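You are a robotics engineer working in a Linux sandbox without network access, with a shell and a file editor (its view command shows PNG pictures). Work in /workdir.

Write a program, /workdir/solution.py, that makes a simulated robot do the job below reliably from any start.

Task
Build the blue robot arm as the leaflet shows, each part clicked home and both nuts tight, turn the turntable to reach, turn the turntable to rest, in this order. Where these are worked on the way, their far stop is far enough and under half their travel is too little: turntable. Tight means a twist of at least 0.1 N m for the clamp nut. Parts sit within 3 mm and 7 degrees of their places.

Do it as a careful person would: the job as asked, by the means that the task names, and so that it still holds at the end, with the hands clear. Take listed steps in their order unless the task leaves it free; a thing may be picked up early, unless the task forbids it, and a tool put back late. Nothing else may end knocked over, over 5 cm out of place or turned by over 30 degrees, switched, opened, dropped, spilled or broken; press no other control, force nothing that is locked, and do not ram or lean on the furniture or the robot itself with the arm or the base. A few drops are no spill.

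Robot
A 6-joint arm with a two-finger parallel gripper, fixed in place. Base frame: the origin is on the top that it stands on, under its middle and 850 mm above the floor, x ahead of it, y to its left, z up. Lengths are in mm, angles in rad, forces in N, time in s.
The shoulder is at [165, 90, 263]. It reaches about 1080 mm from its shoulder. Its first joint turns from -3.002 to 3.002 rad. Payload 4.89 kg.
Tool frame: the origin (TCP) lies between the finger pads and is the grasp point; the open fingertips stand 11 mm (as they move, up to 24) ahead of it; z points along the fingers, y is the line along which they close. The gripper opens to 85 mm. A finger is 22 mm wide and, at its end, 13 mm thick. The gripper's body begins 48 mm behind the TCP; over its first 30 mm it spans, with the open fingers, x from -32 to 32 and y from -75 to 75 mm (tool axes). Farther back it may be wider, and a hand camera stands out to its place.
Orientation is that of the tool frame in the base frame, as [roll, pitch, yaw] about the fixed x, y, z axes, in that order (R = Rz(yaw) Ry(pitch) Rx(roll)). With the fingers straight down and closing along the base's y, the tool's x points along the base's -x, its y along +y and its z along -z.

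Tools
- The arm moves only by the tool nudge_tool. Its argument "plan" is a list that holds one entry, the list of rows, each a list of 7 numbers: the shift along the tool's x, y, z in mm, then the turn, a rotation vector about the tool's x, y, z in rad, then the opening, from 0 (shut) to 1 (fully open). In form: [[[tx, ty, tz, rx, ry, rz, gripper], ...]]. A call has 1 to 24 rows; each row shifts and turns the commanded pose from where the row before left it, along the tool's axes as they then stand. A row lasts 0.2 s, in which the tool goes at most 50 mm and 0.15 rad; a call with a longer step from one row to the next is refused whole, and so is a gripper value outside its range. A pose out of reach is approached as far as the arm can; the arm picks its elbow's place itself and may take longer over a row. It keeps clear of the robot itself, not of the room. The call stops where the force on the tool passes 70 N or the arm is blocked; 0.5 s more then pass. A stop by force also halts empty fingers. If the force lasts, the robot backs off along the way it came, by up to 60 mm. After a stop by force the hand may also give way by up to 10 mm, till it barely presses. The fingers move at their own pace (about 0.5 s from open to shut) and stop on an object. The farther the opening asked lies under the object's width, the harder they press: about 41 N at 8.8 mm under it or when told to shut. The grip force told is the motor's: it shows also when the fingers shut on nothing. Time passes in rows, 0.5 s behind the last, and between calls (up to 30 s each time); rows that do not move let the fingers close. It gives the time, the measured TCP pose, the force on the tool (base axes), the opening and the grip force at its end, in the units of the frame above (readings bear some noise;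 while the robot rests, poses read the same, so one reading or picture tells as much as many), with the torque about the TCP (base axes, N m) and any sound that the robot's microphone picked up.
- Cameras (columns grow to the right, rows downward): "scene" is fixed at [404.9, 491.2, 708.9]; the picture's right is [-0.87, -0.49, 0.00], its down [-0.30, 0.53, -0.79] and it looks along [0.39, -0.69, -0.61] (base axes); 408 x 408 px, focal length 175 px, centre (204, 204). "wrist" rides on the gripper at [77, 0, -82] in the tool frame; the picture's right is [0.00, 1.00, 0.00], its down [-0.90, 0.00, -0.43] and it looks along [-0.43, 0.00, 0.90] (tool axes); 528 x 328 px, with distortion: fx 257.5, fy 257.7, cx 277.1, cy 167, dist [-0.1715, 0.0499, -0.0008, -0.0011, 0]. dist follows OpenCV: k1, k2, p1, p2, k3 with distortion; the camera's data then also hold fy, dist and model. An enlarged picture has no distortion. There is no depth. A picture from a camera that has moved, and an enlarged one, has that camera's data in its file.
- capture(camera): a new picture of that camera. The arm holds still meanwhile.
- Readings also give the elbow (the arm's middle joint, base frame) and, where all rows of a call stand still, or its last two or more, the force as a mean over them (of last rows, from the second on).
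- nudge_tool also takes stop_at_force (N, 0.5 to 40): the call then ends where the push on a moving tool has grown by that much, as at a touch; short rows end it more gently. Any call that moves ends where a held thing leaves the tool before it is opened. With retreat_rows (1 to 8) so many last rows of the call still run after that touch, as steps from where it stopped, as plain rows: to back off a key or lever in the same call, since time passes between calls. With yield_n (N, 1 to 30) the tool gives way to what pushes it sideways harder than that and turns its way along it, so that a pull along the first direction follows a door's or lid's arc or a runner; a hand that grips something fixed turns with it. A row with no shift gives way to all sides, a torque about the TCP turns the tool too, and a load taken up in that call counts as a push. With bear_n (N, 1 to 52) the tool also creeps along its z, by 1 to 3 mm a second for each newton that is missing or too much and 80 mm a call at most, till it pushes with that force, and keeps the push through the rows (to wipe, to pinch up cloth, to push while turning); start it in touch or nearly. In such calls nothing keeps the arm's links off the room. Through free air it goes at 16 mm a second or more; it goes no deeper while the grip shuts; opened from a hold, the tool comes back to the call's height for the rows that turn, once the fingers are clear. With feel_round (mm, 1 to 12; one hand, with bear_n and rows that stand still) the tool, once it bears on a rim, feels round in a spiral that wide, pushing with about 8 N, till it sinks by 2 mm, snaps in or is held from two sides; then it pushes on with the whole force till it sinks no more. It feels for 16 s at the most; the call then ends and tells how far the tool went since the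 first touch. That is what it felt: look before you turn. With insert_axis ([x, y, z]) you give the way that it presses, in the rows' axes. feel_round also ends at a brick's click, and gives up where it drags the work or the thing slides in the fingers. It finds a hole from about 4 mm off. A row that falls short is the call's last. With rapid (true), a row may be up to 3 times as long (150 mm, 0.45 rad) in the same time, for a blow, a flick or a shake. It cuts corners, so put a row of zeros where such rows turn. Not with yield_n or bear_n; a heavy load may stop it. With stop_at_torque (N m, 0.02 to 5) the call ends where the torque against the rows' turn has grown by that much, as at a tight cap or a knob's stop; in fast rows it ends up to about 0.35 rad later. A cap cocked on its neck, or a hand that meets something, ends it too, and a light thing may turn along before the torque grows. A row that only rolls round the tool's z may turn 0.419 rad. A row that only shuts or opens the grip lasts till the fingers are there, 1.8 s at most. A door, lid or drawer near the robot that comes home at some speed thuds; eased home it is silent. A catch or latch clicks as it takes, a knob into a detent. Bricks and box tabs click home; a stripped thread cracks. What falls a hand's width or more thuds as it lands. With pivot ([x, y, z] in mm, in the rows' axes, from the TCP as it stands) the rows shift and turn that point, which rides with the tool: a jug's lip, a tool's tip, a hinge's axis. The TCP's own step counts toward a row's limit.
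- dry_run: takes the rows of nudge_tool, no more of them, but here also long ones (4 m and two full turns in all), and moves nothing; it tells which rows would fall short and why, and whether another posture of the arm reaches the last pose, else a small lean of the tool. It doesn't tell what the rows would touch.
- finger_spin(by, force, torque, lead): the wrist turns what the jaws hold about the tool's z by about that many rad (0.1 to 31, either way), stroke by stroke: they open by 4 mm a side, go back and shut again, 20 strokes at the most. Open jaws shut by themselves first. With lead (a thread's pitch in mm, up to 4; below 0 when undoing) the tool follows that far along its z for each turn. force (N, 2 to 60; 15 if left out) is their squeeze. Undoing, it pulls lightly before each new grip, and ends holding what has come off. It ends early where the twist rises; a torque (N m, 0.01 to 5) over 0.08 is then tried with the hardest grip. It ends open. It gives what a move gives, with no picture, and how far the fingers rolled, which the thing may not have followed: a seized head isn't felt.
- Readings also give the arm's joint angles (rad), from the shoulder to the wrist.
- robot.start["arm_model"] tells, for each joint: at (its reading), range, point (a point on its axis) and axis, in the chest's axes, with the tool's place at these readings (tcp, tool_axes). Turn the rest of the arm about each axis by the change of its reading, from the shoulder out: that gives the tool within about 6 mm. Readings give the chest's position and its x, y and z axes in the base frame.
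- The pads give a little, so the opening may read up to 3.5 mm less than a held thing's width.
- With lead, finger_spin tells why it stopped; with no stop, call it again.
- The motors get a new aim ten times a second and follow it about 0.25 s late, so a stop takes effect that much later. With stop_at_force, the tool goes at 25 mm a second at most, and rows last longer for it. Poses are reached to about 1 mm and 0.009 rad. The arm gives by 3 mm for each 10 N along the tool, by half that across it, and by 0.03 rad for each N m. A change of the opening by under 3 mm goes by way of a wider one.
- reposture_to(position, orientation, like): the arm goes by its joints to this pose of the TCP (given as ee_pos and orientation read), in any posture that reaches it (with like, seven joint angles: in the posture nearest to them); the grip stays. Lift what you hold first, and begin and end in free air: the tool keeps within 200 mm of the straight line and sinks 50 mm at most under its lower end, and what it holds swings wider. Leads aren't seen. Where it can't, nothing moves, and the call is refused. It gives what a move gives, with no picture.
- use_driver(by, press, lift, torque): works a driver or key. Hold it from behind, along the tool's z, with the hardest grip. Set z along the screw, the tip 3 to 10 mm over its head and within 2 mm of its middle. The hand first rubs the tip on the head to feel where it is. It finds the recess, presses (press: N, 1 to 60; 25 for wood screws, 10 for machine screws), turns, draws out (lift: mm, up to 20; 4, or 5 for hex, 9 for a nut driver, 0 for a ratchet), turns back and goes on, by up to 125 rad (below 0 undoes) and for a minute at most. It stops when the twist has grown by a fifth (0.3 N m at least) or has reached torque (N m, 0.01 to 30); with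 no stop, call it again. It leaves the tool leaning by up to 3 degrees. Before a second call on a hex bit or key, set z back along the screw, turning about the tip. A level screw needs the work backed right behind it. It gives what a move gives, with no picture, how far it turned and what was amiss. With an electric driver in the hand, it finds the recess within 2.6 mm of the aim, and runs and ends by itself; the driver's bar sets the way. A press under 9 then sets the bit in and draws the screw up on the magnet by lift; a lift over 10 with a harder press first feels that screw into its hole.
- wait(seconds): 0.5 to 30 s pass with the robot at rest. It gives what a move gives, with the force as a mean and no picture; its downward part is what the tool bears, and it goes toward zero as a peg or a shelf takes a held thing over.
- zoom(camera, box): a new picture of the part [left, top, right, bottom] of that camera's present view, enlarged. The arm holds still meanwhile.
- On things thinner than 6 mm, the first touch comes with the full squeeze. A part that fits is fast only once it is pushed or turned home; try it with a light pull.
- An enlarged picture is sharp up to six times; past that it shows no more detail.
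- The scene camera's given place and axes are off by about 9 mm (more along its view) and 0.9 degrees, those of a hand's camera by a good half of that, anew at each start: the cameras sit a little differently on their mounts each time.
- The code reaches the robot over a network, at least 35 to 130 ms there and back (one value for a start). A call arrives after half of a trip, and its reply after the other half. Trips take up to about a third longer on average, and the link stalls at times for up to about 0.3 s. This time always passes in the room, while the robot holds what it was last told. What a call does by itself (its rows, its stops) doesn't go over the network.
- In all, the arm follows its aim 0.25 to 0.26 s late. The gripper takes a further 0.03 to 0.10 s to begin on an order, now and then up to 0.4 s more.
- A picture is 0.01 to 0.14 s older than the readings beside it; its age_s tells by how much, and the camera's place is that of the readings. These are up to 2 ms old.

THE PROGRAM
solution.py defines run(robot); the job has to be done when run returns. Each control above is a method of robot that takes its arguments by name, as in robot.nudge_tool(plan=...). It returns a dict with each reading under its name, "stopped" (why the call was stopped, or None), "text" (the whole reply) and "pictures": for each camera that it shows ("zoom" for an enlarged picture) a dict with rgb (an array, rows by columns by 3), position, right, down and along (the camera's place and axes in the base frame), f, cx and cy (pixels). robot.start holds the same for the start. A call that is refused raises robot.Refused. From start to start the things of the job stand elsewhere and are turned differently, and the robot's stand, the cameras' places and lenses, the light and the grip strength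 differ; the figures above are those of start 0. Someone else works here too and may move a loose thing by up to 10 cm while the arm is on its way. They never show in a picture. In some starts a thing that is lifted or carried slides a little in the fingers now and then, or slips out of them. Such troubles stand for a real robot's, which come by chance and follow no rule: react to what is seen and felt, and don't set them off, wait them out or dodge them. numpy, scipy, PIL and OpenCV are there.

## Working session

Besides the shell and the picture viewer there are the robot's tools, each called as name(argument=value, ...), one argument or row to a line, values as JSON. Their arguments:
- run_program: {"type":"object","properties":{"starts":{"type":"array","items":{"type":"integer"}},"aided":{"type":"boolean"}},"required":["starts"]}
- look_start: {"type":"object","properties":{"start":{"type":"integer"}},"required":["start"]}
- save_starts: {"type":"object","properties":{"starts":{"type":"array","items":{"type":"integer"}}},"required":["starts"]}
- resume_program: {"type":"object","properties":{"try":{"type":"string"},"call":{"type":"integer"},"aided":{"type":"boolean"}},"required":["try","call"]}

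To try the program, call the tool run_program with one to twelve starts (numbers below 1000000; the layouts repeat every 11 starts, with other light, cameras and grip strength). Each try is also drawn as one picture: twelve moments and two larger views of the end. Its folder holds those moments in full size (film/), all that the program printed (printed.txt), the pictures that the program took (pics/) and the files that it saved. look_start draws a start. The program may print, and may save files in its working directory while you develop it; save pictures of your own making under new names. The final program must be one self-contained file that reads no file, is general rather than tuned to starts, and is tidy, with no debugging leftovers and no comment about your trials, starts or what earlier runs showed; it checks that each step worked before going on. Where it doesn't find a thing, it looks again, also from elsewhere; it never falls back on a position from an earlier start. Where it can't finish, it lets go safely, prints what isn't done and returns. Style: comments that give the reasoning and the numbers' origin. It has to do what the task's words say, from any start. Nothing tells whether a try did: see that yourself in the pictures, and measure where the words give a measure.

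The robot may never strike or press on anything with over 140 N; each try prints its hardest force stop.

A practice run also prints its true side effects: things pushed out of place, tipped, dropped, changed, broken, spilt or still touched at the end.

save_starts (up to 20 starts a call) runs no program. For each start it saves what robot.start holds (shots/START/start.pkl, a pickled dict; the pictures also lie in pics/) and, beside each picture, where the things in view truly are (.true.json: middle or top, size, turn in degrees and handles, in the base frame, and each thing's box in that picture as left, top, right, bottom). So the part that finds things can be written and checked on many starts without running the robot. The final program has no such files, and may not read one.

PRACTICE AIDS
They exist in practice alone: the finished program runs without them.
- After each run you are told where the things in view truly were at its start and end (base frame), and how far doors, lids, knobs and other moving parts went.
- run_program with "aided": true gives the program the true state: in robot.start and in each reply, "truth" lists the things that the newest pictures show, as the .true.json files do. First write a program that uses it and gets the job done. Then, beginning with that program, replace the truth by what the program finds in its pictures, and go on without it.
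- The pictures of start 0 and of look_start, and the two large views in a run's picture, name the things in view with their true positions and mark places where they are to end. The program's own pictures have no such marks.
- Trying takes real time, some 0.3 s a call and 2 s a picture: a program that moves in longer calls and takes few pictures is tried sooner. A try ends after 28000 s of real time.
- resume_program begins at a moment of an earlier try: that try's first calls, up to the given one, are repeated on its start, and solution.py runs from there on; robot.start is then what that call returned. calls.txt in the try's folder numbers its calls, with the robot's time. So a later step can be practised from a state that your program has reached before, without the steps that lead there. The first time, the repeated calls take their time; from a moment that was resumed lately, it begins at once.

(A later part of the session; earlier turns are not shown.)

```bash
cd /workdir && cat src/a_head.py src/b_solid.py
```

```text
"""Builds the kit's robot arm as its leaflet shows, then turns it to REACH and back to REST.

Lengths are in mm, angles in rad, forces in N. A pose is a 4 x 4 matrix.
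"""
import collections
import contextlib
import functools
import itertools
import operator

import cv2
import numpy as np
from scipy.spatial import ConvexHull
from scipy.spatial.transform import Rotation

X, Y, Z = np.eye(3)


# ---------------------------------------------------------------- poses

def unit(v):
    v = np.asarray(v, float)
    return v / np.sqrt((v * v).sum(-1, keepdims=True) + 1e-24)


def cross(a, b):
    """The cross product; for single vectors it is ten times as quick as numpy's."""
    return np.array([a[1] * b[2] - a[2] * b[1], a[2] * b[0] - a[0] * b[2], a[0] * b[1] - a[1] * b[0]])


def pose(position=(0, 0, 0), turn=(0, 0, 0)):
    """A pose from a position and a rotation vector or matrix."""
    T = np.eye(4)
    turn = np.asarray(turn, float)
    T[:3, :3] = turn if turn.ndim == 2 else cv2.Rodrigues(turn)[0]
    T[:3, 3] = position
    return T


def axes(z, x):
    """The rotation matrix with this z axis whose x axis is nearest to x."""
    z = unit(z)
    x = unit(x - z * np.dot(x, z))
    return np.array([x, cross(z, x), z]).T


def inv(T):
    return pose(-T[:3, :3].T @ T[:3, 3], T[:3, :3].T)


def apply(T, points):
    return np.asarray(points, float) @ T[:3, :3].T + T[:3, 3]


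def rotvec(R):
    return cv2.Rodrigues(np.ascontiguousarray(R[:3, :3]))[0].ravel()


def shifted(T, by):
    return pose(by) @ T


def raised(T, by):
    return shifted(T, by * Z)


def drawn_back(T, by):
    """A tool pose moved back along its own axis."""
    return T @ pose(-by * Z)


def planar(T):
    """The nearest pose that stands upright on the bench."""
    return pose((T[0, 3], T[1, 3], 0), heading(T[:3, 0]) * Z)


def about(point, turn):
    """The motion that turns things about this point."""
    return pose(point, turn) @ pose(-np.asarray(point, float))


def gap(A, B, point=(0, 0, 0)):
    """How far two poses of a thing are apart, at this point of it: (mm, rad)."""
    return np.linalg.norm(apply(A, point) - apply(B, point)), np.linalg.norm(rotvec(inv(A) @ B))


def angle(a, b):
    return np.arccos(np.clip(np.dot(unit(a), unit(b)), -1, 1))


def heading(v):
    return np.arctan2(v[1], v[0])


def wrap(a):
    return (a + np.pi) % (2 * np.pi) - np.pi


def level(a):
    """The level unit vector with this heading."""
    return np.array([np.cos(a), np.sin(a), 0.0])


# ---------------------------------------------------------------- solids

# Those up to black are rare enough on the bench to tell a part from its background.
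COLOURS = ["blue", "green", "red", "purple", "orange", "gold", "black", "brass", "white", "grey", "wood", "hole", "hand"]


class Piece:
    """A convex piece of a solid: its corners, colour and the radius that its edges are rounded by.

    A piece of colour "hole" stands for the mouth of a bore: it is seen, but cannot be touched.
    """

    def __init__(self, corners, colour, radius=0.3):
        self.corners, self.colour, self.radius = np.array(corners, float), colour, radius

    def moved(self, T):
        return Piece(apply(T, self.corners), self.colour, self.radius)

    def faces_and_edges(self):
        hull = ConvexHull(self.corners)
        planes = hull.equations
        edges = []
        for i, (simplex, neighbours) in enumerate(zip(hull.simplices, hull.neighbors)):
            for k, j in enumerate(neighbours):
                if j > i and planes[i, :3] @ planes[j, :3] < 0.9999:
                    edges.append((*np.delete(simplex, k), planes[i, :3], planes[j, :3]))
        first = np.unique(planes.round(4) + 0.0, axis=0, return_index=True)[1]
        return planes[first], edges, self.corners[hull.simplices]


def box(x, y, z, colour, radius=0.3):
    return Piece(list(itertools.product(x, y, z)), colour, radius)


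def prism(outline, span, colour, axis=2, radius=0.3):
    """An outline in the two other axes, drawn out over span along this axis."""
    return Piece([np.insert(np.array(p, float), axis, h) for p in outline for h in span], colour, radius)


def cylinder(centre, r, span, colour, axis=2, radius=0.2, sides=20):
    a = np.arange(sides) * 2 * np.pi / sides
    r = r * 2 / (1 + np.cos(np.pi / sides))       # the polygon straddles the circle
    return prism(np.add(centre, r * np.column_stack([np.cos(a), np.sin(a)])), span, colour, axis, radius)


def tenon(x, y, z, colour, chamfer=1.5, rise=2.5):
    """A box whose top is chamfered all round."""
    top = [(x[0] + chamfer, x[1] - chamfer), (y[0] + chamfer, y[1] - chamfer), (z[1],)]
    return Piece(list(itertools.product(x, y, (z[0], z[1] - rise))) + list(itertools.product(*top)), colour)


def wall(axis, inner, outer, span, z, colour, lead=(1.3, 2.0)):
    """A pocket's wall between inner and outer along this level axis, its inner top edge cut off as a lead-in."""
    step = np.sign(outer - inner) * lead[0]
    section = [(inner, z[0]), (outer, z[0]), (outer, z[1]), (inner + step, z[1]), (inner, z[1] - lead[1])]
    return prism(section, span, colour, 1 - axis, radius=0.2)


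class Solid:
    """A union of convex pieces, with points along its edges (to see it by) and on its skin (to touch it by)."""

    def __init__(self, pieces, spacing=1.5):
        self.pieces = pieces
        planes, rows, triangles = [], [], []
        for k, piece in enumerate(pieces):
            faces, edges, facets = piece.faces_and_edges()
            planes.append(faces)
            if piece.colour != "hole":
                triangles.extend(facets)
            for i, j, n1, n2 in edges:
                a, b = piece.corners[i], piece.corners[j]
                length = np.linalg.norm(b - a)
                count = max(1, int(length / spacing))
                for t in (np.arange(count) + 0.5) / count:
                    rows.append([*(a + t * (b - a)), *(b - a) / length, *n1, *n2, piece.radius, k, i, j, t])
        self.starts = np.cumsum([0] + [len(p) for p in planes[:-1]])
        self.planes = np.vstack(planes).astype(np.float32)
        self.owner = np.repeat(np.arange(len(pieces)), [len(p) for p in planes])
        self.colours = np.array([COLOURS.index(p.colour) for p in pieces])
        self.corners = np.vstack([p.corners for p in pieces])
        self.low, self.high = self.corners.min(0), self.corners.max(0)
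        self.centre = (self.low + self.high) / 2
        self.reach = np.linalg.norm(self.corners - self.centre, axis=1).max()
        rows = np.array(rows)
        self.edges = rows[self.distance(rows[:, :3]) > -0.05]
        self.triangles = np.array(triangles)
        self.boxes = np.array([(p.corners.min(0), p.corners.max(0)) for p in pieces])

    def skin(self):
        """Points about 2 mm apart all over the surface."""
        points = []
        for a, b, c in self.triangles:
            n = int(max(np.linalg.norm(b - a), np.linalg.norm(c - a), np.linalg.norm(c - b)) / 2) + 1
            u, v = np.nonzero(np.add.outer(np.arange(n + 1), np.arange(n + 1)) <= n)
            points.append(a + np.outer(u / n, b - a) + np.outer(v / n, c - a))
        points = np.vstack(points)
        points = points[np.unique(np.floor(points / 1.5 + 0.123), axis=0, return_index=True)[1]]
        return np.vstack([points[self.distance(points) > -0.05], self.corners])

    def distance(self, points):
        """From the surface, below 0 inside; near edges it is a little less than the true one."""
        heights = np.asarray(points, np.float32) @ self.planes[:, :3].T + self.planes[:, 3]
        return np.maximum.reduceat(heights, self.starts, axis=1).min(1)

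    def cast(self, origin, rays, shrink=0.0):
        """Where unit rays from origin first meet the solid: their length (inf for a miss) and the face's number."""
        height = (self.planes[:, :3] @ origin + self.planes[:, 3] + shrink).astype(np.float32)
        slope = self.planes[:, :3] @ rays.T.astype(np.float32)
        slope[slope == 0] = 1e-9
        t = -height[:, None] / slope
        entering = np.where(slope < 0, t, np.float32(0))
        enter = np.maximum.reduceat(entering, self.starts)
        leave = np.minimum.reduceat(np.where(slope < 0, np.float32(np.inf), t), self.starts)
        enter[(enter > leave) | (enter <= 0)] = np.inf
        length = enter.min(0)
        face = np.argmax((entering == length) & (self.owner[:, None] == enter.argmin(0)), axis=0)
        return length, face
```

```bash
cd /workdir && cat src/c_vision.py
```

```text
# ---------------------------------------------------------------- pictures

# Middle hue and its half width (degrees), then the saturations between which the colour becomes sure.
HUES = {"blue": (229, 17, 0.18, 0.5), "green": (163, 28, 0.15, 0.45), "red": (1, 11, 0.35, 0.65),
        "purple": (270, 22, 0.15, 0.45), "orange": (26, 11, 0.6, 0.8), "gold": (41, 11, 0.64, 0.8),
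        "wood": (33, 14, 0.15, 0.3)}


def ramp(x, zero, one):
    return np.clip((x - zero) / (one - zero), 0, 1)


def colour_maps(rgb):
    """For each pixel of a white-balanced picture (the bench reads 1), how well it goes with each of COLOURS (0 to 255)."""
    hue, saturation, value = cv2.split(cv2.cvtColor(rgb + np.float32(0.01), cv2.COLOR_RGB2HSV))
    maps = np.full(rgb.shape[:2] + (len(COLOURS),), 255, np.uint8)
    vivid = saturation * np.clip(0.6 + 0.45 * value, 1, 1.3)        # strong light washes colours out
    lit = 255 * ramp(value, 0.02, 0.05)
    for name, (middle, width, pale, strong) in HUES.items():
        off = np.abs((hue - middle + 180) % 360 - 180)
        maps[..., COLOURS.index(name)] = ramp(off, 1.5 * width, 0.8 * width) * ramp(vivid, pale, strong) * lit
    plain = ramp(saturation, 0.5, 0.3)
    maps[..., COLOURS.index("black")] = 255 * np.maximum(ramp(value, 0.3, 0.12), 0.3 * plain)
    maps[..., COLOURS.index("white")] = 255 * plain * ramp(value, 0.08, 0.25)
    maps[..., COLOURS.index("grey")] = 255 * np.maximum(plain, 0.3)
    # Brass is golden only in places; elsewhere it gleams or mirrors the bench.
    sheen = np.maximum(0.7 * ramp(abs(hue - 44), 24, 14) * ramp(saturation, 0.05, 0.2), 0.3 * plain)
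    maps[..., COLOURS.index("brass")] = np.maximum(maps[..., COLOURS.index("gold")], 255 * sheen)
    return maps


def white_of(rgb):
    """How the white bench reads in a picture: the bright ones among its pale pixels, short of glare."""
    pixels = rgb[::3, ::3].reshape(-1, 3).astype(float)
    pixels = pixels[(pixels.min(1) > 0.6 * pixels.max(1)) & (pixels.max(1) < 254)]
    if len(pixels) < 50:
        return np.full(3, 200.0)
    return np.median(pixels[np.argsort(pixels.sum(1))[int(0.6 * len(pixels)):int(0.9 * len(pixels))]], 0)


class View:
    """An enlarged picture (these have no distortion) with its camera's pose."""

    def __init__(self, picture, mount, white):
        self.rgb = picture["rgb"].astype(np.float32) / np.asarray(white, np.float32)
        self.f = picture["f"]
        self.centre = np.array([picture["cx"], picture["cy"]]) - 0.5      # a pixel's middle is at its number
        self.centre_pixel = np.array(self.rgb.shape[1::-1]) / 2
        self.told = pose(picture["position"], axes(picture["along"], np.asarray(picture["right"], float)))
        self.mount = mount
        self.hand = None              # (solid, pose) of the fingers, which hide a part of the picture
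        self.levels = {}

    @property
    def camera(self):
        return self.told @ self.mount

    def project(self, points):
        local = apply(inv(self.camera), points)
        return self.centre + self.f * local[..., :2] / local[..., 2:], local[..., 2]

    def rays(self, pixels):
        flat = (np.asarray(pixels, float) - self.centre) / self.f
        return unit(np.concatenate([flat, np.ones_like(flat[..., :1])], -1)) @ self.camera[:3, :3].T

    def on_plane(self, pixels, z):
        rays, origin = self.rays(pixels), self.camera[:3, 3]
        return origin + rays * (z - origin[2]) / rays[..., 2:]

    def inside(self, pixels, margin=0):
        return np.all((pixels >= margin) & (pixels <= np.array(self.rgb.shape[1::-1]) - 1 - margin), axis=-1)

    def scale(self, point):
        """Pixels for each mm at this point."""
        return self.f / self.project(point)[1]

    def blurred(self, step):
        """Tones and colour maps, smoothed for reading at every step-th pixel."""
        if step not in self.levels:
            soft = cv2.GaussianBlur(self.rgb, (0, 0), 0.7 * step)
            self.levels[step] = soft, colour_maps(soft)
        return self.levels[step]


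def sample(image, pixels):
    pixels = pixels.astype(np.float32)
    return cv2.remap(image, pixels[..., 0], pixels[..., 1], cv2.INTER_LINEAR, borderMode=cv2.BORDER_REPLICATE)


def lookup(maps, pixels, channel):
    u = np.clip(np.rint(pixels[..., 0]).astype(int), 0, maps.shape[1] - 1)
    v = np.clip(np.rint(pixels[..., 1]).astype(int), 0, maps.shape[0] - 1)
    return maps[v, u, channel] / 255


# ---------------------------------------------------------------- fitting solids to pictures

def hidden(points, origin, blockers):
    """Which of these points lie behind one of the (solid, pose) pairs, seen from origin."""
    mask = np.zeros(len(points), bool)
    rays, far = unit(points - origin), np.linalg.norm(points - origin, axis=1)
    for solid, T in blockers:
        middle = apply(T, solid.centre) - origin
        near = np.flatnonzero(~mask & ((rays @ middle) ** 2 >= middle @ middle - solid.reach ** 2))
        if len(near):
            mask[near] = solid.cast(apply(inv(T), origin), rays[near] @ T[:3, :3])[0] < far[near] - 1.5
    return mask


def outline(solid, origin, most=500, aside=0.5):
    """The edge points of a solid that show from origin, all in the solid's own frame.

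    Returns their numbers, places, the directions across them and the colours on their two sides
    (-1 where the background shows).
    """
    e = solid.edges
    look = unit(e[:, :3] - origin)
    facing1, facing2 = (look * e[:, 6:9]).sum(1) < 0, (look * e[:, 9:12]).sum(1) < 0
    bend = (e[:, 6:9] * e[:, 9:12]).sum(1)
    rim = facing1 != facing2
    end_on = np.abs((look * e[:, 3:6]).sum(1)) > 0.95
    index = np.flatnonzero((rim | (facing1 & (bend < 0.9))) & ~end_on)
    if len(index) > most:
        index = index[np.linspace(0, len(index) - 1, most).astype(int)]
    e, look, rim, bend = e[index], look[index], rim[index], bend[index]
    outward = e[:, 6:9] + e[:, 9:12]
    across = unit(np.cross(e[:, 3:6], look))
    across *= np.where((across * outward).sum(1) < 0, -1, 1)[:, None]
    # A rounded edge shows where the sight line grazes it, or, seen from the front, at its crest.
    points = e[:, :3] + e[:, 12:13] * (np.where(rim[:, None], across, unit(outward)) - outward / (1 + bend[:, None]))
    far = np.linalg.norm(e[:, :3] - origin, axis=1)
    free = solid.cast(origin, look, shrink=0.05)[0] > far - 0.3
    index, points, across, far, corner = index[free], points[free], across[free], far[free], e[free, :3]
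    colours, normals = [], []
    for sign in (-1, 1):
        length, face = solid.cast(origin, unit(corner + sign * aside * across - origin))
        colours.append(np.where(np.isfinite(length), solid.colours[solid.owner[face]], -1))
        normals.append(solid.planes[face, :3])
    shows = (colours[0] != colours[1]) | ((colours[0] >= 0) & ((normals[0] * normals[1]).sum(1) < 0.9))
    return index[shows], points[shows], across[shows], np.column_stack(colours)[shows]


class Edges:
    """A solid's edge points in one view, each with the likeliest picture edges found across it."""

    def __init__(self, solid, T, view, reach, blockers, most):
        origin = view.camera[:3, 3]
        index, points, across, colours = outline(solid, apply(inv(T), origin), most)
        world = apply(T, points)
        pixels, depth = view.project(world)
        keep = view.inside(pixels, 3) & (depth > 20)
        keep[keep] = ~hidden(world[keep], origin, list(blockers) + ([view.hand] if view.hand else []))
        self.view, self.index, self.points, self.colours = view, index[keep], points[keep], colours[keep]
        pixels, world = pixels[keep], world[keep]
        along = unit(view.project(world + 0.1 * solid.edges[self.index, 3:6] @ T[:3, :3].T)[0] - pixels)
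        normal = along[:, ::-1] * [1, -1]
        side = view.project(world + 0.1 * across[keep] @ T[:3, :3].T)[0] - pixels
        self.normal = normal * np.where((normal * side).sum(1) < 0, -1, 1)[:, None]
        self.scale = view.scale(apply(T, solid.centre))
        self.found = self.worth = np.zeros((0, 4))
        if len(pixels):
            self.search(pixels, along, reach)

    def search(self, pixels, along, reach):
        step = int(np.clip(2 ** np.floor(np.log2(reach * self.scale / 8)), 1, 4))
        half = int(reach * self.scale / step) + 4
        tones, maps = self.view.blurred(step)
        line = pixels[:, None] + step * np.arange(-half, half + 1)[:, None] * self.normal[:, None]
        profile = sum(sample(tones, line + k * step * along[:, None]) for k in (-2, 0, 2)) / 3
        change = np.square(profile[:, 2:] - profile[:, :-2])
        slope = np.sqrt(change.sum(2))
        before, here, after = slope[:, :-2], slope[:, 1:-1], slope[:, 2:]
        contrast = (change[:, 1:-1] / (4 * profile[:, 2:-2] + 0.08)).sum(2)       # grain grows with the root of the light
        worth = np.where((here >= before) & (here > after), contrast / (contrast + 0.035 ** 2), 0)
        # The colours on both sides have to be the solid's; a background is anything but the same colour.
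        inner, outer = self.colours[:, :1], self.colours[:, 1:]
        own = np.where(inner < 0, outer, inner)
        distinct = own <= COLOURS.index("black")
        for colour, beside in ((inner, line[:, :-4]), (outer, line[:, 4:])):
            match = lookup(maps, beside, np.where(colour < 0, own, colour))
            worth = worth * np.where(colour >= 0, 0.1 + 0.9 * match, 1 - 0.75 * distinct * match)
        worth = worth * self.view.inside(line[:, 2:-2], 1)
        best = np.argsort(-worth, axis=1)[:, :4]
        before, here, after, self.worth = (np.take_along_axis(a, best, 1) for a in (before, here, after, worth))
        fraction = np.clip(0.5 * (after - before) / np.maximum(2 * here - before - after, 1e-6), -0.5, 0.5)
        self.found = (pixels * self.normal).sum(1)[:, None] + step * (best + 2 - half + fraction)

    def misses(self, T):
        """From each edge point to its candidates, in mm at the solid's distance."""
        return (self.found - (self.view.project(apply(T, self.points))[0] * self.normal).sum(1)[:, None]) / self.scale

    def pulls(self, T, spread):
        """For each point: its expected miss, its weight, and how a shift of the point would change the miss."""
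        miss = self.misses(T)
        spread = np.hypot(spread, 0.6 / self.scale)
        chance = self.worth * np.exp(-0.5 * (miss / spread) ** 2)
        total = chance.sum(1)
        camera = self.view.camera
        local = apply(inv(camera), apply(T, self.points))
        lever = np.column_stack([self.normal, -(self.normal * local[:, :2]).sum(1) / local[:, 2]])
        lever *= self.view.f / self.scale / local[:, 2:]
        weight = total / (total + 0.15) / spread ** 2
        return (chance * miss).sum(1) / (total + 1e-9), weight, lever @ camera[:3, :3].T

    def support(self, T):
        """For each point, from 0 to 1: whether the picture has a fitting edge right there."""
        spread = np.hypot(0.3, 0.8 / self.scale)
        return (self.worth * np.exp(-0.5 * (self.misses(T) / spread) ** 2)).max(1, initial=0)


def borne_out(found, T):
    """The share of a solid's edges that the pictures show: the geometric mean over the two main directions, so that
    a few long lines which happen to run along it count for little."""
    shown = weight = 0.0
    for edges in found:
        spans = edges.normal[:, :, None] * edges.normal[:, None, :]
        whole = spans.sum(0) + 4 * np.eye(2)
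        share = np.linalg.det(np.tensordot(edges.support(T), spans, 1)) / np.linalg.det(whole)
        shown += len(spans) * np.sqrt(max(share, 0))
        weight += len(spans)
    return shown / max(weight, 30)


def twisted(T, twist, point):
    return pose(twist[:3]) @ about(point, twist[3:]) @ T


SPREADS = np.array([0.5, 0.5, 0.35, 0.35, 0.25, 0.25, 0.18, 0.18])      # shares of the reach, narrowing step by step
ALIKE = 0.2                                                             # neighbouring points err alike: five count as one
CLOSELY, WIDELY = (3, 1.5, 1), (12, 6, 3, 1.5)                          # how far edges are sought, round by round
score_of = operator.itemgetter(1)                                       # of a (pose, score) pair


def fit(solid, T, views, reaches, blockers=(), loose=(20, 20, 20, 1, 1, 1), frame=None, most=400, first=None):
    """Moves a solid till its edges lie on the pictures' edges. Returns its pose and the share of edges borne out.

    reaches tells how far (mm) edges are sought in each round, and loose how far the pose may be from the given one:
    mm along and rad about the axes of frame (if none is given, the base's axes through the solid's middle).
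    The search begins at the pose first, if that is given.
    """
    prior, frame = T, pose(apply(T, solid.centre)) if frame is None else frame
    hinge = apply(inv(T), frame[:3, 3])
    T = T if first is None else first
    turned = np.kron(np.eye(2), frame[:3, :3])
    stiffness = turned @ np.diag(1 / np.square(loose)) @ turned.T
    for reach in reaches:
        found = [Edges(solid, T, view, reach, blockers, most) for view in views]
        for spread in reach * SPREADS:
            middle = apply(T, hinge)
            A, b = stiffness.copy(), stiffness @ np.r_[frame[:3, 3] - middle, rotvec(prior @ inv(T))]
            for edges in found:
                miss, weight, lever = edges.pulls(T, spread)
                J = np.hstack([lever, np.cross(apply(T, edges.points) - middle, lever)])
                A += ALIKE * J.T @ (J * weight[:, None])
                b += ALIKE * J.T @ (weight * miss)
            T = twisted(T, np.linalg.solve(A, b), middle)
    return T, borne_out(found, T)


def calibrate(solid, T, views):
    """Finds the camera's true pose in its told one, from views all round a solid that stands on the bench.

    The views' common mount is changed in place. Returns the solid's pose and each view's share of edges borne out.
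    """
    def alone(view):
        """The solid's pose as this view has it: views rolled against each other may disagree by 4 cm."""
        guesses = T, Sketch(view, 3).match(solid, T)[0]
        return max((fit(solid, P, [view], WIDELY, loose=(12, 12, 12, 0.02, 0.02, 0.05)) for P in guesses), key=score_of)[0]

    mount = views[0].mount
    stiffness = 1 / np.square([6, 6, 12, 0.02, 0.02, 0.02, 50, 50, 1])      # the told pose's errors; the solid is free
    for reach in (40, 6, 3, 1.5, 1):
        found = [Edges(solid, T, view, reach, (), 700) if reach < 40 else Edges(solid, alone(view), view, 1.5, (), 700) for view in views]
        for spread in reach * SPREADS:
            A, b = np.diag(stiffness), -stiffness * np.r_[mount[:3, 3], rotvec(mount), np.zeros(3)]
            for edges in found:
                miss, weight, lever = edges.pulls(T, spread)
                points, camera = apply(T, edges.points), edges.view.camera
                J = np.hstack([-lever @ camera[:3, :3], -np.cross(points - camera[:3, 3], lever) @ camera[:3, :3],
                               lever[:, :2], np.cross(points - T[:3, 3], lever)[:, 2:]])
                A += ALIKE * J.T @ (J * weight[:, None])
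                b += ALIKE * J.T @ (weight * miss)
            step = np.linalg.solve(A, b)
            mount[:] = mount @ pose(step[:3], step[3:6])
            T = twisted(T, np.r_[step[6:8], 0, 0, 0, step[8]], T[:3, 3])
    return T, [borne_out([edges], T) for edges in found]


# ---------------------------------------------------------------- searching pictures for solids

BINS = 8          # directions of edges that are told apart
WINDOW = 18       # how far round a seed is searched, in a sketch's pixels
BORDER = 90       # room round a sketch for a window and the longest part


class Sketch:
    """A view brought down to about one pixel for each grain (mm): its edges by direction, and its colours."""

    def __init__(self, view, grain):
        self.view, self.grain = view, grain
        self.shrink = min(1.0, 1 / (grain * view.scale(view.on_plane(view.centre_pixel, 0))))
        soft = cv2.GaussianBlur(view.rgb, (0, 0), 0.5 / self.shrink)
        small = cv2.resize(soft, None, fx=self.shrink, fy=self.shrink, interpolation=cv2.INTER_LINEAR)
        tones = np.sqrt(small + np.float32(0.02))
        du, dv = (cv2.Sobel(tones, -1, *order) / 4 for order in ((1, 0), (0, 1)))
        uu, uv, vv = (du * du).sum(2), (du * dv).sum(2), (dv * dv).sum(2)
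        strength = uu + vv + 0.04 ** 2
        layers = [cv2.dilate(np.maximum((np.cos(a) * (uu - vv) + 2 * np.sin(a) * uv) / strength, 0).astype(np.float32),
                             np.ones((3, 3))) for a in 2 * np.pi * np.arange(BINS) / BINS]
        self.colours = colour_maps(small) / np.float32(255)
        layers = [cv2.blur(layer, (2, 2)) for layer in layers] + list(np.moveaxis(self.colours, 2, 0))
        # Beyond the picture's border all that can be said is "perhaps".
        self.layers = np.pad(np.uint8(np.multiply(layers, 255)), [(0, 0), (BORDER,) * 2, (BORDER,) * 2], constant_values=77)
        self.middle = np.array(small.shape[1::-1]) // 2

    def pixels(self, points):
        return (self.view.project(points)[0] + 0.5) * self.shrink - 0.5

    def rays_end(self, pixels, z):
        return self.view.on_plane((np.asarray(pixels, float) + 0.5) / self.shrink - 0.5, z)

    def blobs(self, colour, area):
        """Seeds on the patches of this colour that may hold a thing which shows about area (mm2) of it."""
        mask = cv2.morphologyEx(np.uint8(self.colours[..., COLOURS.index(colour)] > 0.5), cv2.MORPH_CLOSE, np.ones((3, 3)))
        count, labels, stats, _ = cv2.connectedComponentsWithStats(mask)
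        seeds = []
        for k in range(1, count):
            share = stats[k, cv2.CC_STAT_AREA] * self.grain ** 2 / area
            if 0.2 < share < 8:
                spots = np.argwhere(labels == k)[:, ::-1]
                # A patch that is too large may be several things that touch: its ends are tried too.
                offsets = spots - spots.mean(0)
                along = offsets @ np.linalg.eigh(offsets.T @ offsets)[1][:, 1]
                shares = np.array_split(spots[np.argsort(along)], int(share + 0.6)) if share > 1.4 else []
                seeds += [part.mean(0) for part in [spots] + shares]
        return seeds

    def match(self, solid, T, anywhere=False):
        """The pose at which the solid fits best if it is shifted a little (or anywhere) from this one, and how well."""
        half, stride = (self.middle, 2) if anywhere else (np.array([WINDOW, WINDOW]), 1)
        windows = np.lib.stride_tricks.sliding_window_view(self.layers, 2 * half[::-1] + 1, (1, 2))[..., ::stride, ::stride]
        origin = self.view.camera[:3, 3]
        index, points, across, colours = outline(solid, apply(inv(T), origin), 80 if anywhere else 120, 1.5)
        points, across = apply(T, points), across @ T[:3, :3].T
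        here = self.pixels(points)
        du, dv = (self.pixels(points + solid.edges[index, 3:6] @ T[:3, :3].T) - here).T
        direction = np.rint(np.arctan2(du, -dv) * BINS / np.pi).astype(int) % BINS

        def mean(layer, pixels):
            u, v = np.clip(np.rint(pixels).astype(int) + BORDER - half, 0, np.subtract(windows.shape[2:0:-1], 1)).T
            return windows[layer, v, u].sum(0, np.uint16) / (255 * max(len(u), 1))

        beside = np.stack([self.pixels(points + side * max(1.5, self.grain) * across) for side in (-1, 1)], 1)
        own, known = colours.max(1), colours >= 0
        rim = ~known[:, 1] & (own >= 0) & (own <= COLOURS.index("black"))
        score = (mean(direction, here) * (0.25 + 0.75 * mean(BINS + colours[known], beside[known]))
                 * (1 - 0.6 * mean(BINS + own[rim], 2 * beside[rim, 1] - here[rim])))
        v, u = np.unravel_index(score.argmax(), score.shape)
        middle = apply(T, solid.centre)
        return shifted(T, self.rays_end(self.pixels(middle) + (stride * u, stride * v) - half, middle[2]) - middle), score[v, u]
```

```bash
cd /workdir && cat src/d_kit.py src/e_arm.py
```

```text
# ---------------------------------------------------------------- the kit
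# All sizes are measured on the kit itself. Each part is drawn as it sits in the leaflet: z up, the servo horns
# facing -y, the arm pointing along -x, and the origin at its foot (under its socket, if it has one).

SIDES = (-1, 1)
BOARD = (225, 88, 8)      # the plywood parts board: half its length and width, and its thickness
PLATE, DECK = 9.8, 68.5   # the tops of the base plate and of the turntable
STUD = (34.0, 16.1)       # the studs stand at plus and minus this x
POST_TOP = 88.4           # the clamp bar lies on the posts under the studs
REACH = np.radians(120)   # the turntable's mark and far stop; REST is its other stop, at 0


def span(half, middle=0.0):
    return middle - half, middle + half


def pocket(middle, inner, outer, z, colour):
    """Four walls round a pocket, from their inner and outer half sizes."""
    x, y = middle
    return ([wall(0, x + s * inner[0], x + s * outer[0], span(outer[1], y), z, colour) for s in SIDES]
            + [wall(1, y + s * inner[1], y + s * outer[1], span(inner[0], x), z, colour) for s in SIDES])


def cradle(x, inner, outer, back, slot, front, z):
    """A servo's seat: a back wall, and side walls with a slot for its lugs."""
    return ([wall(1, *back, span(inner, x), z, "blue")]
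            + [wall(0, x + s * inner, x + s * outer, y, z, "blue")
               for s in SIDES for y in ((slot[1], back[1]), (front, slot[0]))])


def socket(colour):
    """The block that goes over a 16 x 6 mm tenon."""
    return [box(span(11.9), span(6.9), (0, 21.9), colour, 0.5), box(span(9), span(4), (-0.05, 1), "hole", 0)]


def servo(colour, half, height, lugs, label, shaft, shoulder):
    """A lying servo with its lugs, its label and its white horn, whose tenon points up from shoulder."""
    x, y = shaft
    return [box(span(half[0]), span(half[1]), (0, height), colour, 0.7),
            box(span(lugs[0]), span(1.15, lugs[1]), (1.1, height - 1.2), colour, 0.4),
            box(span(label[0]), span(4.15, label[1]), (height - 1, height + 0.05), "white", 0),
            cylinder((x, height / 2), 5.5, (-half[1] - 2, -half[1]), colour, 1, sides=12),
            cylinder((x, height / 2), 7, span(3.9, y), "white", 1, sides=16),
            box(span(11, x), span(3.9, y), (height / 2 + 0.2, shoulder), "white", 0.7),
            tenon(span(8.05, x), span(3.05, y), (shoulder, shoulder + 17.4), "white")]


def claw_finger(colour, side):
    """side is 1 for the finger at the front, which bends out towards -y, and -1 for its mirror image."""
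    def mirrored(points):
        return [(x, side * y) for x, y in points]

    return ([box((4.2 * s, 7.9 * s), span(7.9), (0, 11.9), colour) for s in SIDES]
            + [box(span(4.2), (4.2 * s, 7.9 * s), (0, 11.9), colour) for s in SIDES]
            + [prism(mirrored([(-7, 2.8), (-7, -7.7), (-30, -18.2), (-33.2, -10.2)]), (0, 10.1), colour, radius=0.5),
               prism(mirrored([(-30.7, -14.8), (-32.7, -17.9), (-58, -3.3), (-58, 4.8), (-50.3, 4.8)]),
                     (0, 10.1), colour, radius=0.5),
               box((-57.8, -49.3), (4.8 * side, 5.9 * side), (0.5, 9.6), "black", 0),
               box(span(6), (7.9 * side, 10.5 * side), (0, 5), colour)])


def base_pieces():
    screws = [cylinder((x, 55.4 * s), 2.6, (8, 9.4), "grey", radius=0, sides=10) for x in (-89.4, 121.2) for s in SIDES]
    return ([box((-99.6, 131.6), span(65.8), (0, 9), "white", 1), cylinder((0, 0), 47.8, (9, 62), "white", sides=28),
             box(span(28, 97.6), span(19.8, -22.1), (9, 12), "black"),
             box(span(19.3, 98), span(2.2, -9), (12, 21), "black"), box(span(14.3, 98), span(2.2, -35), (12, 21), "black")]
            + [cylinder((98.2 + 12 * s, 31.9), 2.7, (8, 9.1), "brass", radius=0, sides=12) for s in SIDES]
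            + pocket((98.2, 31.9), (26.6, 15.5), (30, 18.8), (9, 17.9), "white") + screws)


def turntable_pieces():
    return ([cylinder((0, 0), 47.7, (63.1, DECK), "blue", sides=48),
             prism([(-47.8, 0), (-37.8, 5.3), (-37.8, -5.3)], (DECK - 1, DECK + 0.05), "white", radius=0)]
            + cradle(0, 20.5, 24, (27.5, 31), (-2.4, 1.2), -10.8, (DECK, 78.7))
            + [cylinder((s * STUD[0], STUD[1]), 6.45, (DECK, POST_TOP), "blue", radius=0.6) for s in SIDES]
            + [cylinder((s * STUD[0], STUD[1]), 2.55, (POST_TOP, 102.8), "grey", radius=0.6, sides=12) for s in SIDES])


SHAPES = {
    "base": base_pieces(),
    "turntable": turntable_pieces(),
    "stand": base_pieces() + turntable_pieces(),
    "parts board": [box(span(BOARD[0]), span(BOARD[1]), (0, BOARD[2]), "wood")]
    + [tenon(span(8, x), span(3, y), (BOARD[2], 23.6), "grey") for x, y in ((-178.3, 38.1), (-92.2, -62))],
    "battery pack": [box(span(25.85), span(14.85), (0, 21.7), "orange", 1.5),
                     box((19.6, 22), span(14.95), (1.6, 21.8), "black", 1.5)],
    "control board": [box(span(27), span(17.9), (8, 9.5), "black", 0), box((15.1, 28.9), span(5.95), (9.5, 19.7), "grey", 0.4),
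                      box(span(17), span(0.4, 13), (0, 8), "hand", 0), box(span(12), span(0.4, -13), (0, 8), "hand", 0)]
    + [cylinder((-20, 4.5 * s), 3.2, (9.5, 16.5), "grey", sides=12) for s in SIDES],
    "shoulder servo": servo("black", (19.75, 18.35), 20.2, (26.85, -8.75), (15.1, 13.8), (-10, -27.85), 20.8),
    "clamp bar": [box(span(42.9), span(7.95), (0, 7.8), "blue")]
    + [cylinder((s * STUD[0], 0), 3.1, (-0.05, 7.85), "hole", radius=0, sides=16) for s in SIDES],
    "clamp nut": [cylinder((0, 0), 8.35, (3.8, 12.8), "brass", radius=0.4), cylinder((0, 0), 5.4, (0, 3.8), "brass", sides=16),
                  cylinder((0, 0), 2.8, (-0.05, 12.85), "hole", radius=0, sides=12)],
    "upper arm": socket("blue") + cradle(-11.5, 16.4, 19.9, (28.9, 32.5), (7.2, 10.2), -0.9, (101.1, 109))
    + [prism([(-11.9, 21.9), (11.9, 21.9), (3.3, 96.1), (-26.7, 96.1)], span(3.9), "blue", 1),
       prism([(-2.5, 21.9), (2.5, 21.9), (-9, 96.1), (-14, 96.1)], (3.9, 7), "blue", 1),
       prism([(7, 71), (7, 96.1), (27.9, 96.1)], span(3, -11.6), "blue", 0),
       box(span(19.9, -11.5), (-3.8, 32.5), (96.1, 101.1), "blue", 0.6)],
    "elbow servo": servo("purple", (15.65, 14.8), 17, (22.85, -5), (12.1, 10.55), (-7.95, -24.25), 17.5),
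    "servo clip": [box(span(24.1), span(6.95), (22, 26), "white", 0.5)]
    + [box((20.5 * s, 24.2 * s), span(6.95), (0, 22), "white") for s in SIDES],
    "forearm": socket("green") + [box((-101, 0), span(2.9), (0.4, 21.8), "green", 0.5),
                                  box(span(10.8, -101), span(6.9), (0.3, 21.8), "green", 0.7),
                                  tenon(span(8, -101), span(2.95), (21.8, 39.3), "green")],
    "claw plate": socket("blue") + pocket((-26.05, 0), (6.4, 11.9), (9.5, 15), (4.4, 12.7), "blue")
    + [box((-40, -11.9), span(13), (0, 4.4), "blue", 0.7), box((-63.7, -40), span(24.8), (0, 4.4), "blue", 1)]
    + [tenon(span(4, -53.05), span(4, 12 * s), (4.4, 19.9), "blue", rise=2) for s in SIDES],
    "claw servo": [box(span(5.95), span(11.35), (0, 21.3), "red", 0.6), box(span(5.95), span(16), (15.2, 17.6), "red", 0.4),
                   cylinder((0, -5.55), 5.4, (21.3, 26), "red", radius=0.5, sides=16),
                   cylinder((0, -5.55), 5.15, (26, 29.4), "white", radius=0.5, sides=16),
                   cylinder((0, 1.4), 2.8, (21.3, 25), "red", radius=0.6, sides=12)],
    "green claw finger": claw_finger("green", 1),
    "blue claw finger": claw_finger("blue", -1),
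}
SOLIDS = {name: Solid(pieces, 0.8 if name == "clamp nut" else 1.5) for name, pieces in SHAPES.items()}

# The room that the servo tester takes, from the middle of the parts board. It is not to be touched, and its yellow
# button and black servo must not be taken for parts.
TESTER = Solid([box((-535, -388), (150, 280), (0, 70), "red")], 5)


def resting_attitudes(solid, weight_at, symmetries):
    """The rotations in which a solid lies still on a level surface, and the tilt that it takes to tip it from each."""
    hull = ConvexHull(solid.corners)
    downs, tilts = [], []
    for plane in hull.equations[np.argsort(-hull.equations @ np.r_[weight_at, 1])]:
        down, height = plane[:3], -plane @ np.r_[weight_at, 1]
        if any(angle(S[:3, :3] @ down, other) < 0.2 for other in downs for S in symmetries):
            continue
        feet = solid.corners[solid.corners @ down + plane[3] > -0.3]
        flat = (feet - weight_at) @ axes(down, np.eye(3)[np.abs(down).argmin()])[:, :2]
        tilt = np.arctan2(-ConvexHull(flat, qhull_options="QJ").equations[:, 2].max(), height)
        if tilt > 0.12:
            downs.append(down)
            tilts.append(tilt)
    return [axes(-down, np.eye(3)[np.abs(down).argmin()]).T for down in downs], tilts


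class Part:
    """One of the kit's parts, with where it belongs and what is known of it now.

    It sits at seat in the frame of its carrier, and goes in by depth. Each of its grips is a block of it
    that the pads may squeeze: (x span, y span, z span, the axis that they close along[, a turn about z]).
    """

    def __init__(self, name, colour, carrier, seat, depth, grips, symmetries=(), shape=None):
        self.name, self.colour, self.carrier, self.seat, self.depth = name, colour, carrier, pose(seat), depth
        self.grips, self.symmetries = grips, [np.eye(4), *symmetries]
        self.solid = solid = SOLIDS[shape or name]
        grid = np.stack(np.meshgrid(*(np.arange(a + 0.7, b, 1.5) for a, b in zip(solid.low, solid.high))), -1).reshape(-1, 3)
        self.weight_at = grid[solid.distance(grid) < 0].mean(0)
        self.rests, self.steadiness = resting_attitudes(solid, self.weight_at, self.symmetries)
        self.threaded = shape == "clamp nut"
        self.clicks = not name.startswith("clamp")
        self.T = None                 # where it was last seen; None while that isn't known
        self.not_at = []              # where it seemed to be from afar, and was not
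        self.seated = self.cleared = False

    def grasps(self):
        return Grasps(self)

    def falls_to(self, up, rest):
        """Whether the part topples into this resting attitude if it is let go on the bench with this direction of it up."""
        arms = self.solid.corners - self.weight_at
        for _ in range(200):
            foot = arms[(arms @ up).argmin()]
            up = unit(up + 0.03 * unit(foot - up * (foot @ up)))
        return any(angle(S[:3, :3] @ up, rest[2]) < 0.1 for S in self.symmetries)

    @property
    def middle(self):
        return apply(self.T, self.solid.centre)

    @property
    def size(self):
        """The height of a picture that holds all of it."""
        return 2 * self.solid.reach + 22


def kit():
    """The parts, in the order of the leaflet's steps."""
    def nut(name, side):
        return Part(name, "gold", "clamp bar", (side * STUD[0], 0, 7.8), 7, [(span(2), span(8.35), (3.8, 12.8), 1)],
                    [pose(turn=Z * k * np.pi / 12) for k in range(1, 24)], "clamp nut")

    def finger(colour, side):
        return Part(colour + " claw finger", colour, "claw plate", (-53.05, -12 * side, 4.4), 16,
                    [((-32, -10), span(4.6, 0.5 * side), (0, 10.1), 1, 0.44 * side), ((-30, -7), span(9, -9 * side), (0, 10.1), 2),
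                     ((-58, 7.9), span(4, 0.75 * side), (0, 10.1), 0), (span(7.5), span(7.9), (5.5, 11.9), 1)])

    half_turns = [about((0, 0, 3.9), np.pi * axis) for axis in (Z, X, Y)]
    return [
        Part("battery pack", "orange", "base", (97.8, 31.9, 10.2), 9,
             [(span(24), span(14.85), (1.5, 20.2), 1), (span(25.85), span(13), (1.5, 20.2), 0), (span(24), span(13), (0, 21.7), 2)]),
        Part("control board", "black", "base", (97.4, -22.2, 15.8), 6,
             [(span(26), span(17.9), (6.5, 9.5), 1), ((15.5, 28.5), span(5.95), (9.5, 19.7), 1),
              ((-27, 28.9), span(4), (8, 10.5), 0)]),
        Part("shoulder servo", "black", "turntable", (0, 8.2, DECK + 0.4), 10,
             [(span(19), span(18.35), (0.7, 19.5), 1), (span(19.75), (-7, 17.6), (0.7, 19.5), 0), (span(19), span(17.6), (0, 20.2), 2)]),
        Part("clamp bar", "blue", "turntable", (0, STUD[1], POST_TOP + 0.4), 15,
             [(span(40), span(7.95), (0, 7.8), 1), (span(28), span(7.9), (0, 7.8), 2)], half_turns),
        nut("left clamp nut", -1),
        nut("right clamp nut", 1),
        Part("upper arm", "blue", "shoulder servo", (-10, -27.85, 21.4), 18,
             [(span(19.9, -11.5), (-1, 32), (96.5, 108), 0), (span(11.9), span(6.5), (0.5, 21.5), 0),
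              (span(11.5), span(6.9), (0.5, 21.5), 1)]),
        Part("elbow servo", "purple", "upper arm", (-11.5, 13.7, 101.1), 8,
             [(span(15.65), (-3.5, 14), (0.7, 16.3), 0), (span(15), span(14.8), (0.7, 16.3), 1), (span(15), span(14), (0, 17), 2)]),
        Part("servo clip", "white", "upper arm", (-11.5, 22, 96), 22,
             [(span(24.2), span(6.9), (8, 25.5), 0), (span(23), span(6.95), (22, 26), 1)], [pose(turn=np.pi * Z)]),
        Part("forearm", "green", "elbow servo", (-7.95, -24.25, 17.9), 18,
             [(span(11.4), span(6.9), (0.5, 21.4), 1), ((-89, -13), span(2.9), (1, 21.3), 1),
              (span(8, -101), span(2.9), (22, 36.8), 0), ((-89, -13), span(2.5), (0.4, 21.8), 2)]),
        Part("claw plate", "blue", "forearm", (-101, 0, 22), 18,
             [(span(11.4), span(6.9), (0.5, 21.4), 1), ((-63, -41), span(24.8), (0.5, 4), 1), (span(9, -26), span(15), (4.4, 12.7), 1),
              (span(11), span(6.5), (0, 21.9), 2), ((-63.7, -40), span(24), (0.5, 4), 0)]),
        Part("claw servo", "red", "claw plate", (-26.05, 0, 4.4), 9,
             [(span(5.5), span(16), (15.2, 17.6), 1), (span(5.95), span(11), (0.6, 20.7), 0)]),
        finger("green", 1),
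        finger("blue", -1),
    ]


# ---------------------------------------------------------------- the robot
# Link lengths and ranges are those of robot.start["arm_model"]; the hand's sizes are those given for it,
# filled in from enlarged pictures of it.

FIRST_AXIS = np.array([60.0, 0.0, 263.0])       # where the first joint's axis meets the shoulder's
UPPER, LOWER, SIDE, WRIST, TOOL = 425.0, 392.0, 134.0, 100.0, 242.0
STRETCH = UPPER + LOWER - 5                     # the elbow stays a little bent, or it moves badly
ROLL = 3.0                                      # the last joint ends at 3.05
FULL = 85.0                                     # the widest opening
CAMERA = pose((77.0, 0.0, -81.3), axes((-0.43, 0.0, 0.903), Y))


def wrist_of(position, z):
    """For a TCP and a tool axis: the wrist's middle, and the arm plane's outward and sideways directions."""
    middle = position - TOOL * z
    d = middle - FIRST_AXIS
    turn = heading(d) - np.arcsin(min(1.0, SIDE / np.hypot(d[0], d[1])))
    return middle, level(turn), level(turn + np.pi / 2)


def roll_of(T):
    """The last joint's angle at a tool pose."""
    z = T[:3, 2]
    zero = unit(cross(wrist_of(T[:3, 3], z)[2], z))
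    return np.arctan2(z @ cross(zero, T[:3, 0]), zero @ T[:3, 0])


def tool_pose(position, z, roll):
    z = unit(z)
    zero = cross(wrist_of(position, z)[2], z)
    return pose(position, axes(z, zero)) @ pose(turn=Z * roll)


def links(T, slack=0.0):
    """Points down the middle of the wrist and the lower arm at a tool pose, or None if it is out of reach.

    slack (mm, or hundredths of a rad) widens the limits, all of which have more than 3 to spare.
    """
    z = T[:3, 2]
    middle, outward, sideways = wrist_of(T[:3, 3], z)
    link = middle - WRIST * unit(cross(z, sideways))
    r, h = (link - FIRST_AXIS) @ outward, link[2] - FIRST_AXIS[2]
    d, out = np.hypot(r, h), (T[:3, 3] - FIRST_AXIS)[:2]
    joints = [d - STRETCH, 200 - d, 120 - r, 100 * (abs(z @ sideways) - 0.93), 100 * (abs(roll_of(T)) - ROLL)]
    body = [100 * (-1.8 - heading(outward)), 100 * (heading(out) - 0.85), 230 - np.hypot(*out), min(-105 - h, 700 - r)]
    if max(joints + body) > slack:
        return None
    lean = np.arctan2(r, h) - np.arccos((UPPER ** 2 + d ** 2 - LOWER ** 2) / (2 * UPPER * d))
    elbow = FIRST_AXIS + UPPER * (np.sin(lean) * outward + np.cos(lean) * Z)
    end = link - SIDE * sideways
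    return np.array([T[:3, 3] - 150 * z, middle, link, end, 0.7 * end + 0.3 * elbow, 0.4 * end + 0.6 * elbow])


def between(A, B, step=45.0, turn=0.13):
    """Poses from A to B: straight for the TCP, and rolling the way that the last joint allows."""
    far, tilt = np.linalg.norm(B[:3, 3] - A[:3, 3]), angle(A[:3, 2], B[:3, 2])
    first, last = roll_of(A), roll_of(B)
    count = max(1, int(max(far / step, np.hypot(tilt, last - first) / turn)))
    while True:
        poses = [tool_pose(A[:3, 3] + t * (B[:3, 3] - A[:3, 3]), A[:3, 2] + t * (B[:3, 2] - A[:3, 2]),
                           first + t * (last - first)) for t in np.arange(1, count + 1) / count]
        gaps = np.array([gap(P, Q) for P, Q in zip([A] + poses, poses)])
        if np.all(gaps <= (step, turn)):
            return poses
        count += 1


def fingertip(width):
    """How far the fingertips stand ahead of the TCP: they swing on 57.5 mm links, from 11 mm (open) to 24."""
    return np.sqrt(57.5 ** 2 - (width / 2 - 5.7) ** 2) - 33.3


def hand_boxes(width):
    """The hand as boxes in the tool frame, as rows of lower and upper corners: first the fingers, then the body."""
    tip, w = fingertip(width), width / 2
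    half = [[-11, w, tip - 38, 11, w + 7, tip],                       # pad
            [-8, w + 7, tip - 38, 8, w + 13.5, tip - 1],              # finger
            [-14, w + 2, tip - 58, 14, w + 17, tip - 33],             # its joint
            [-9, w + 15, tip - 60, 9, w + 33, tip - 42],              # its heel
            [-20, 5, -85, 20, w + 10, tip - 52],                      # its link
            [-14, 55, -95, 14, 77, -32]]                              # the outer coupler
    other = [[a, -e, c, d, -b, f] for a, b, c, d, e, f in half]
    body = [[-30, -42, -108, 30, 42, -48], [-18, -75, -100, 18, 75, -62],        # palm, cranks
            [-38, -38, -160, 38, 38, -104], [-59, -18, -128, -32, 18, -85],      # neck, plug
            [62, -16, -124, 100, 16, -86], [35, -8, -132, 70, 8, -105]]          # camera, its bracket
    return np.array([b for pair in zip(half, other) for b in pair] + body, float).reshape(-1, 2, 3)


def hand_solid(width):
    """The fingers, as far as they hide things from the hand's camera."""
    return Solid([box(*b.T, "hand") for b in hand_boxes(width)[:10]], spacing=50)


class Setback(Exception):
    """A step did not work out, and may be tried anew; the message says what was seen or felt."""


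class NoWay(Setback):
    """No free way to a pose has been found."""


class Moved(Setback):
    """A part is not where it was a moment ago."""


class Stuck(Exception):
    """The job cannot be finished; the message says why."""


class Robot:
    """The robot's calls, in terms of poses."""

    def __init__(self, robot):
        self.robot = robot
        self.aim = FULL                   # the opening that is asked for
        self.mount = np.eye(4)            # the camera's true pose in its told one
        self.white = np.full(3, 200.0)    # how the white bench reads in the hand's camera
        self.heard = []
        self.note(robot.start)
        self.lens = robot.start["pictures"]["wrist"]

    def note(self, reply):
        self.T = pose(reply["ee_pos"], Rotation.from_euler("xyz", reply["orientation"]).as_matrix())
        self.width = reply["width"]
        self.force = np.array(reply["wrist_force"], float)
        self.torque = np.array(reply["ft_torque"], float)
        self.stopped = reply["stopped"] or ("out of reach" if "out of reach" in reply["text"] else None)
        return self.listen(reply)

    def listen(self, reply):
        self.heard += [line for line in reply["text"].splitlines() if line.startswith("heard")]
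        return reply

    def has_heard(self, sound):
        """Whether this sound has come since it was last asked for."""
        came = any(sound in line for line in self.heard)
        self.heard = [line.replace(sound, "") for line in self.heard]
        return came

    def call(self, name, **arguments):
        return self.note(getattr(self.robot, name)(**arguments))

    def send(self, poses, **options):
        """One call whose rows go through these tool poses."""
        rows, last = [], self.T
        for T in poses:
            step = inv(last) @ T
            rows.append([*map(float, step[:3, 3]), *map(float, rotvec(step)), float(np.clip(self.aim / FULL, 0, 1))])
            last = T
        return self.call("nudge_tool", plan=[rows], **options)

    def follow(self, poses, **options):
        """Goes through the poses; tells whether it got to the end without a stop."""
        for i in range(0, len(poses), 24):
            self.send(poses[i:i + 24], **options)
            if self.stopped:
                return False
        return True

    def move(self, *goals, step=45.0, turn=0.13, **options):
        poses = []
        for A, B in zip((self.T,) + goals, goals):
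            poses += between(A, B, step, turn)
        return self.follow(poses, **options)

    def settle(self, goal, point=(0, 0, 0), within=(0.3, 0.004)):
        """A pose is reached to about 1 mm only, but it is read to 0.1 mm: corrects till this point is on it."""
        for _ in range(5):
            if np.all(np.less(gap(self.T, goal, point), within)):
                break
            if not self.move(goal):
                break
        return gap(self.T, goal, point)

    def open(self, width):
        self.aim = width
        self.send([self.T])

    def look(self, point, size, balance=False):
        """An enlarged picture about size mm high with this point in its middle, as far as the camera sees it."""
        lens = self.lens
        self.call("wait", seconds=0.5)        # a picture is older than the pose told with it, so the arm must be still
        local = apply(inv(self.T @ CAMERA @ self.mount), point)
        flat = local[:2] / local[2]
        r2 = min(flat @ flat, 1.5)
        middle = np.array([lens["cx"], lens["cy"]]) + lens["f"] * flat * (1 + lens["dist"][0] * r2 + lens["dist"][1] * r2 ** 2)
        whole = np.array(lens["rgb"].shape[1::-1], float)
        half = whole / 2 * np.clip(size * lens["f"] / local[2] / whole[1], 1 / 6, 1)
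        middle = np.clip(middle, half, whole - half)
        reply = self.listen(self.robot.zoom(camera="wrist", box=[float(v) for v in (*(middle - half), *(middle + half))]))
        picture = reply["pictures"]["zoom"]
        if balance:
            self.white = white_of(picture["rgb"])
        view = View(picture, self.mount, self.white)
        view.hand = hand_solid(self.width), self.T
        return view
```

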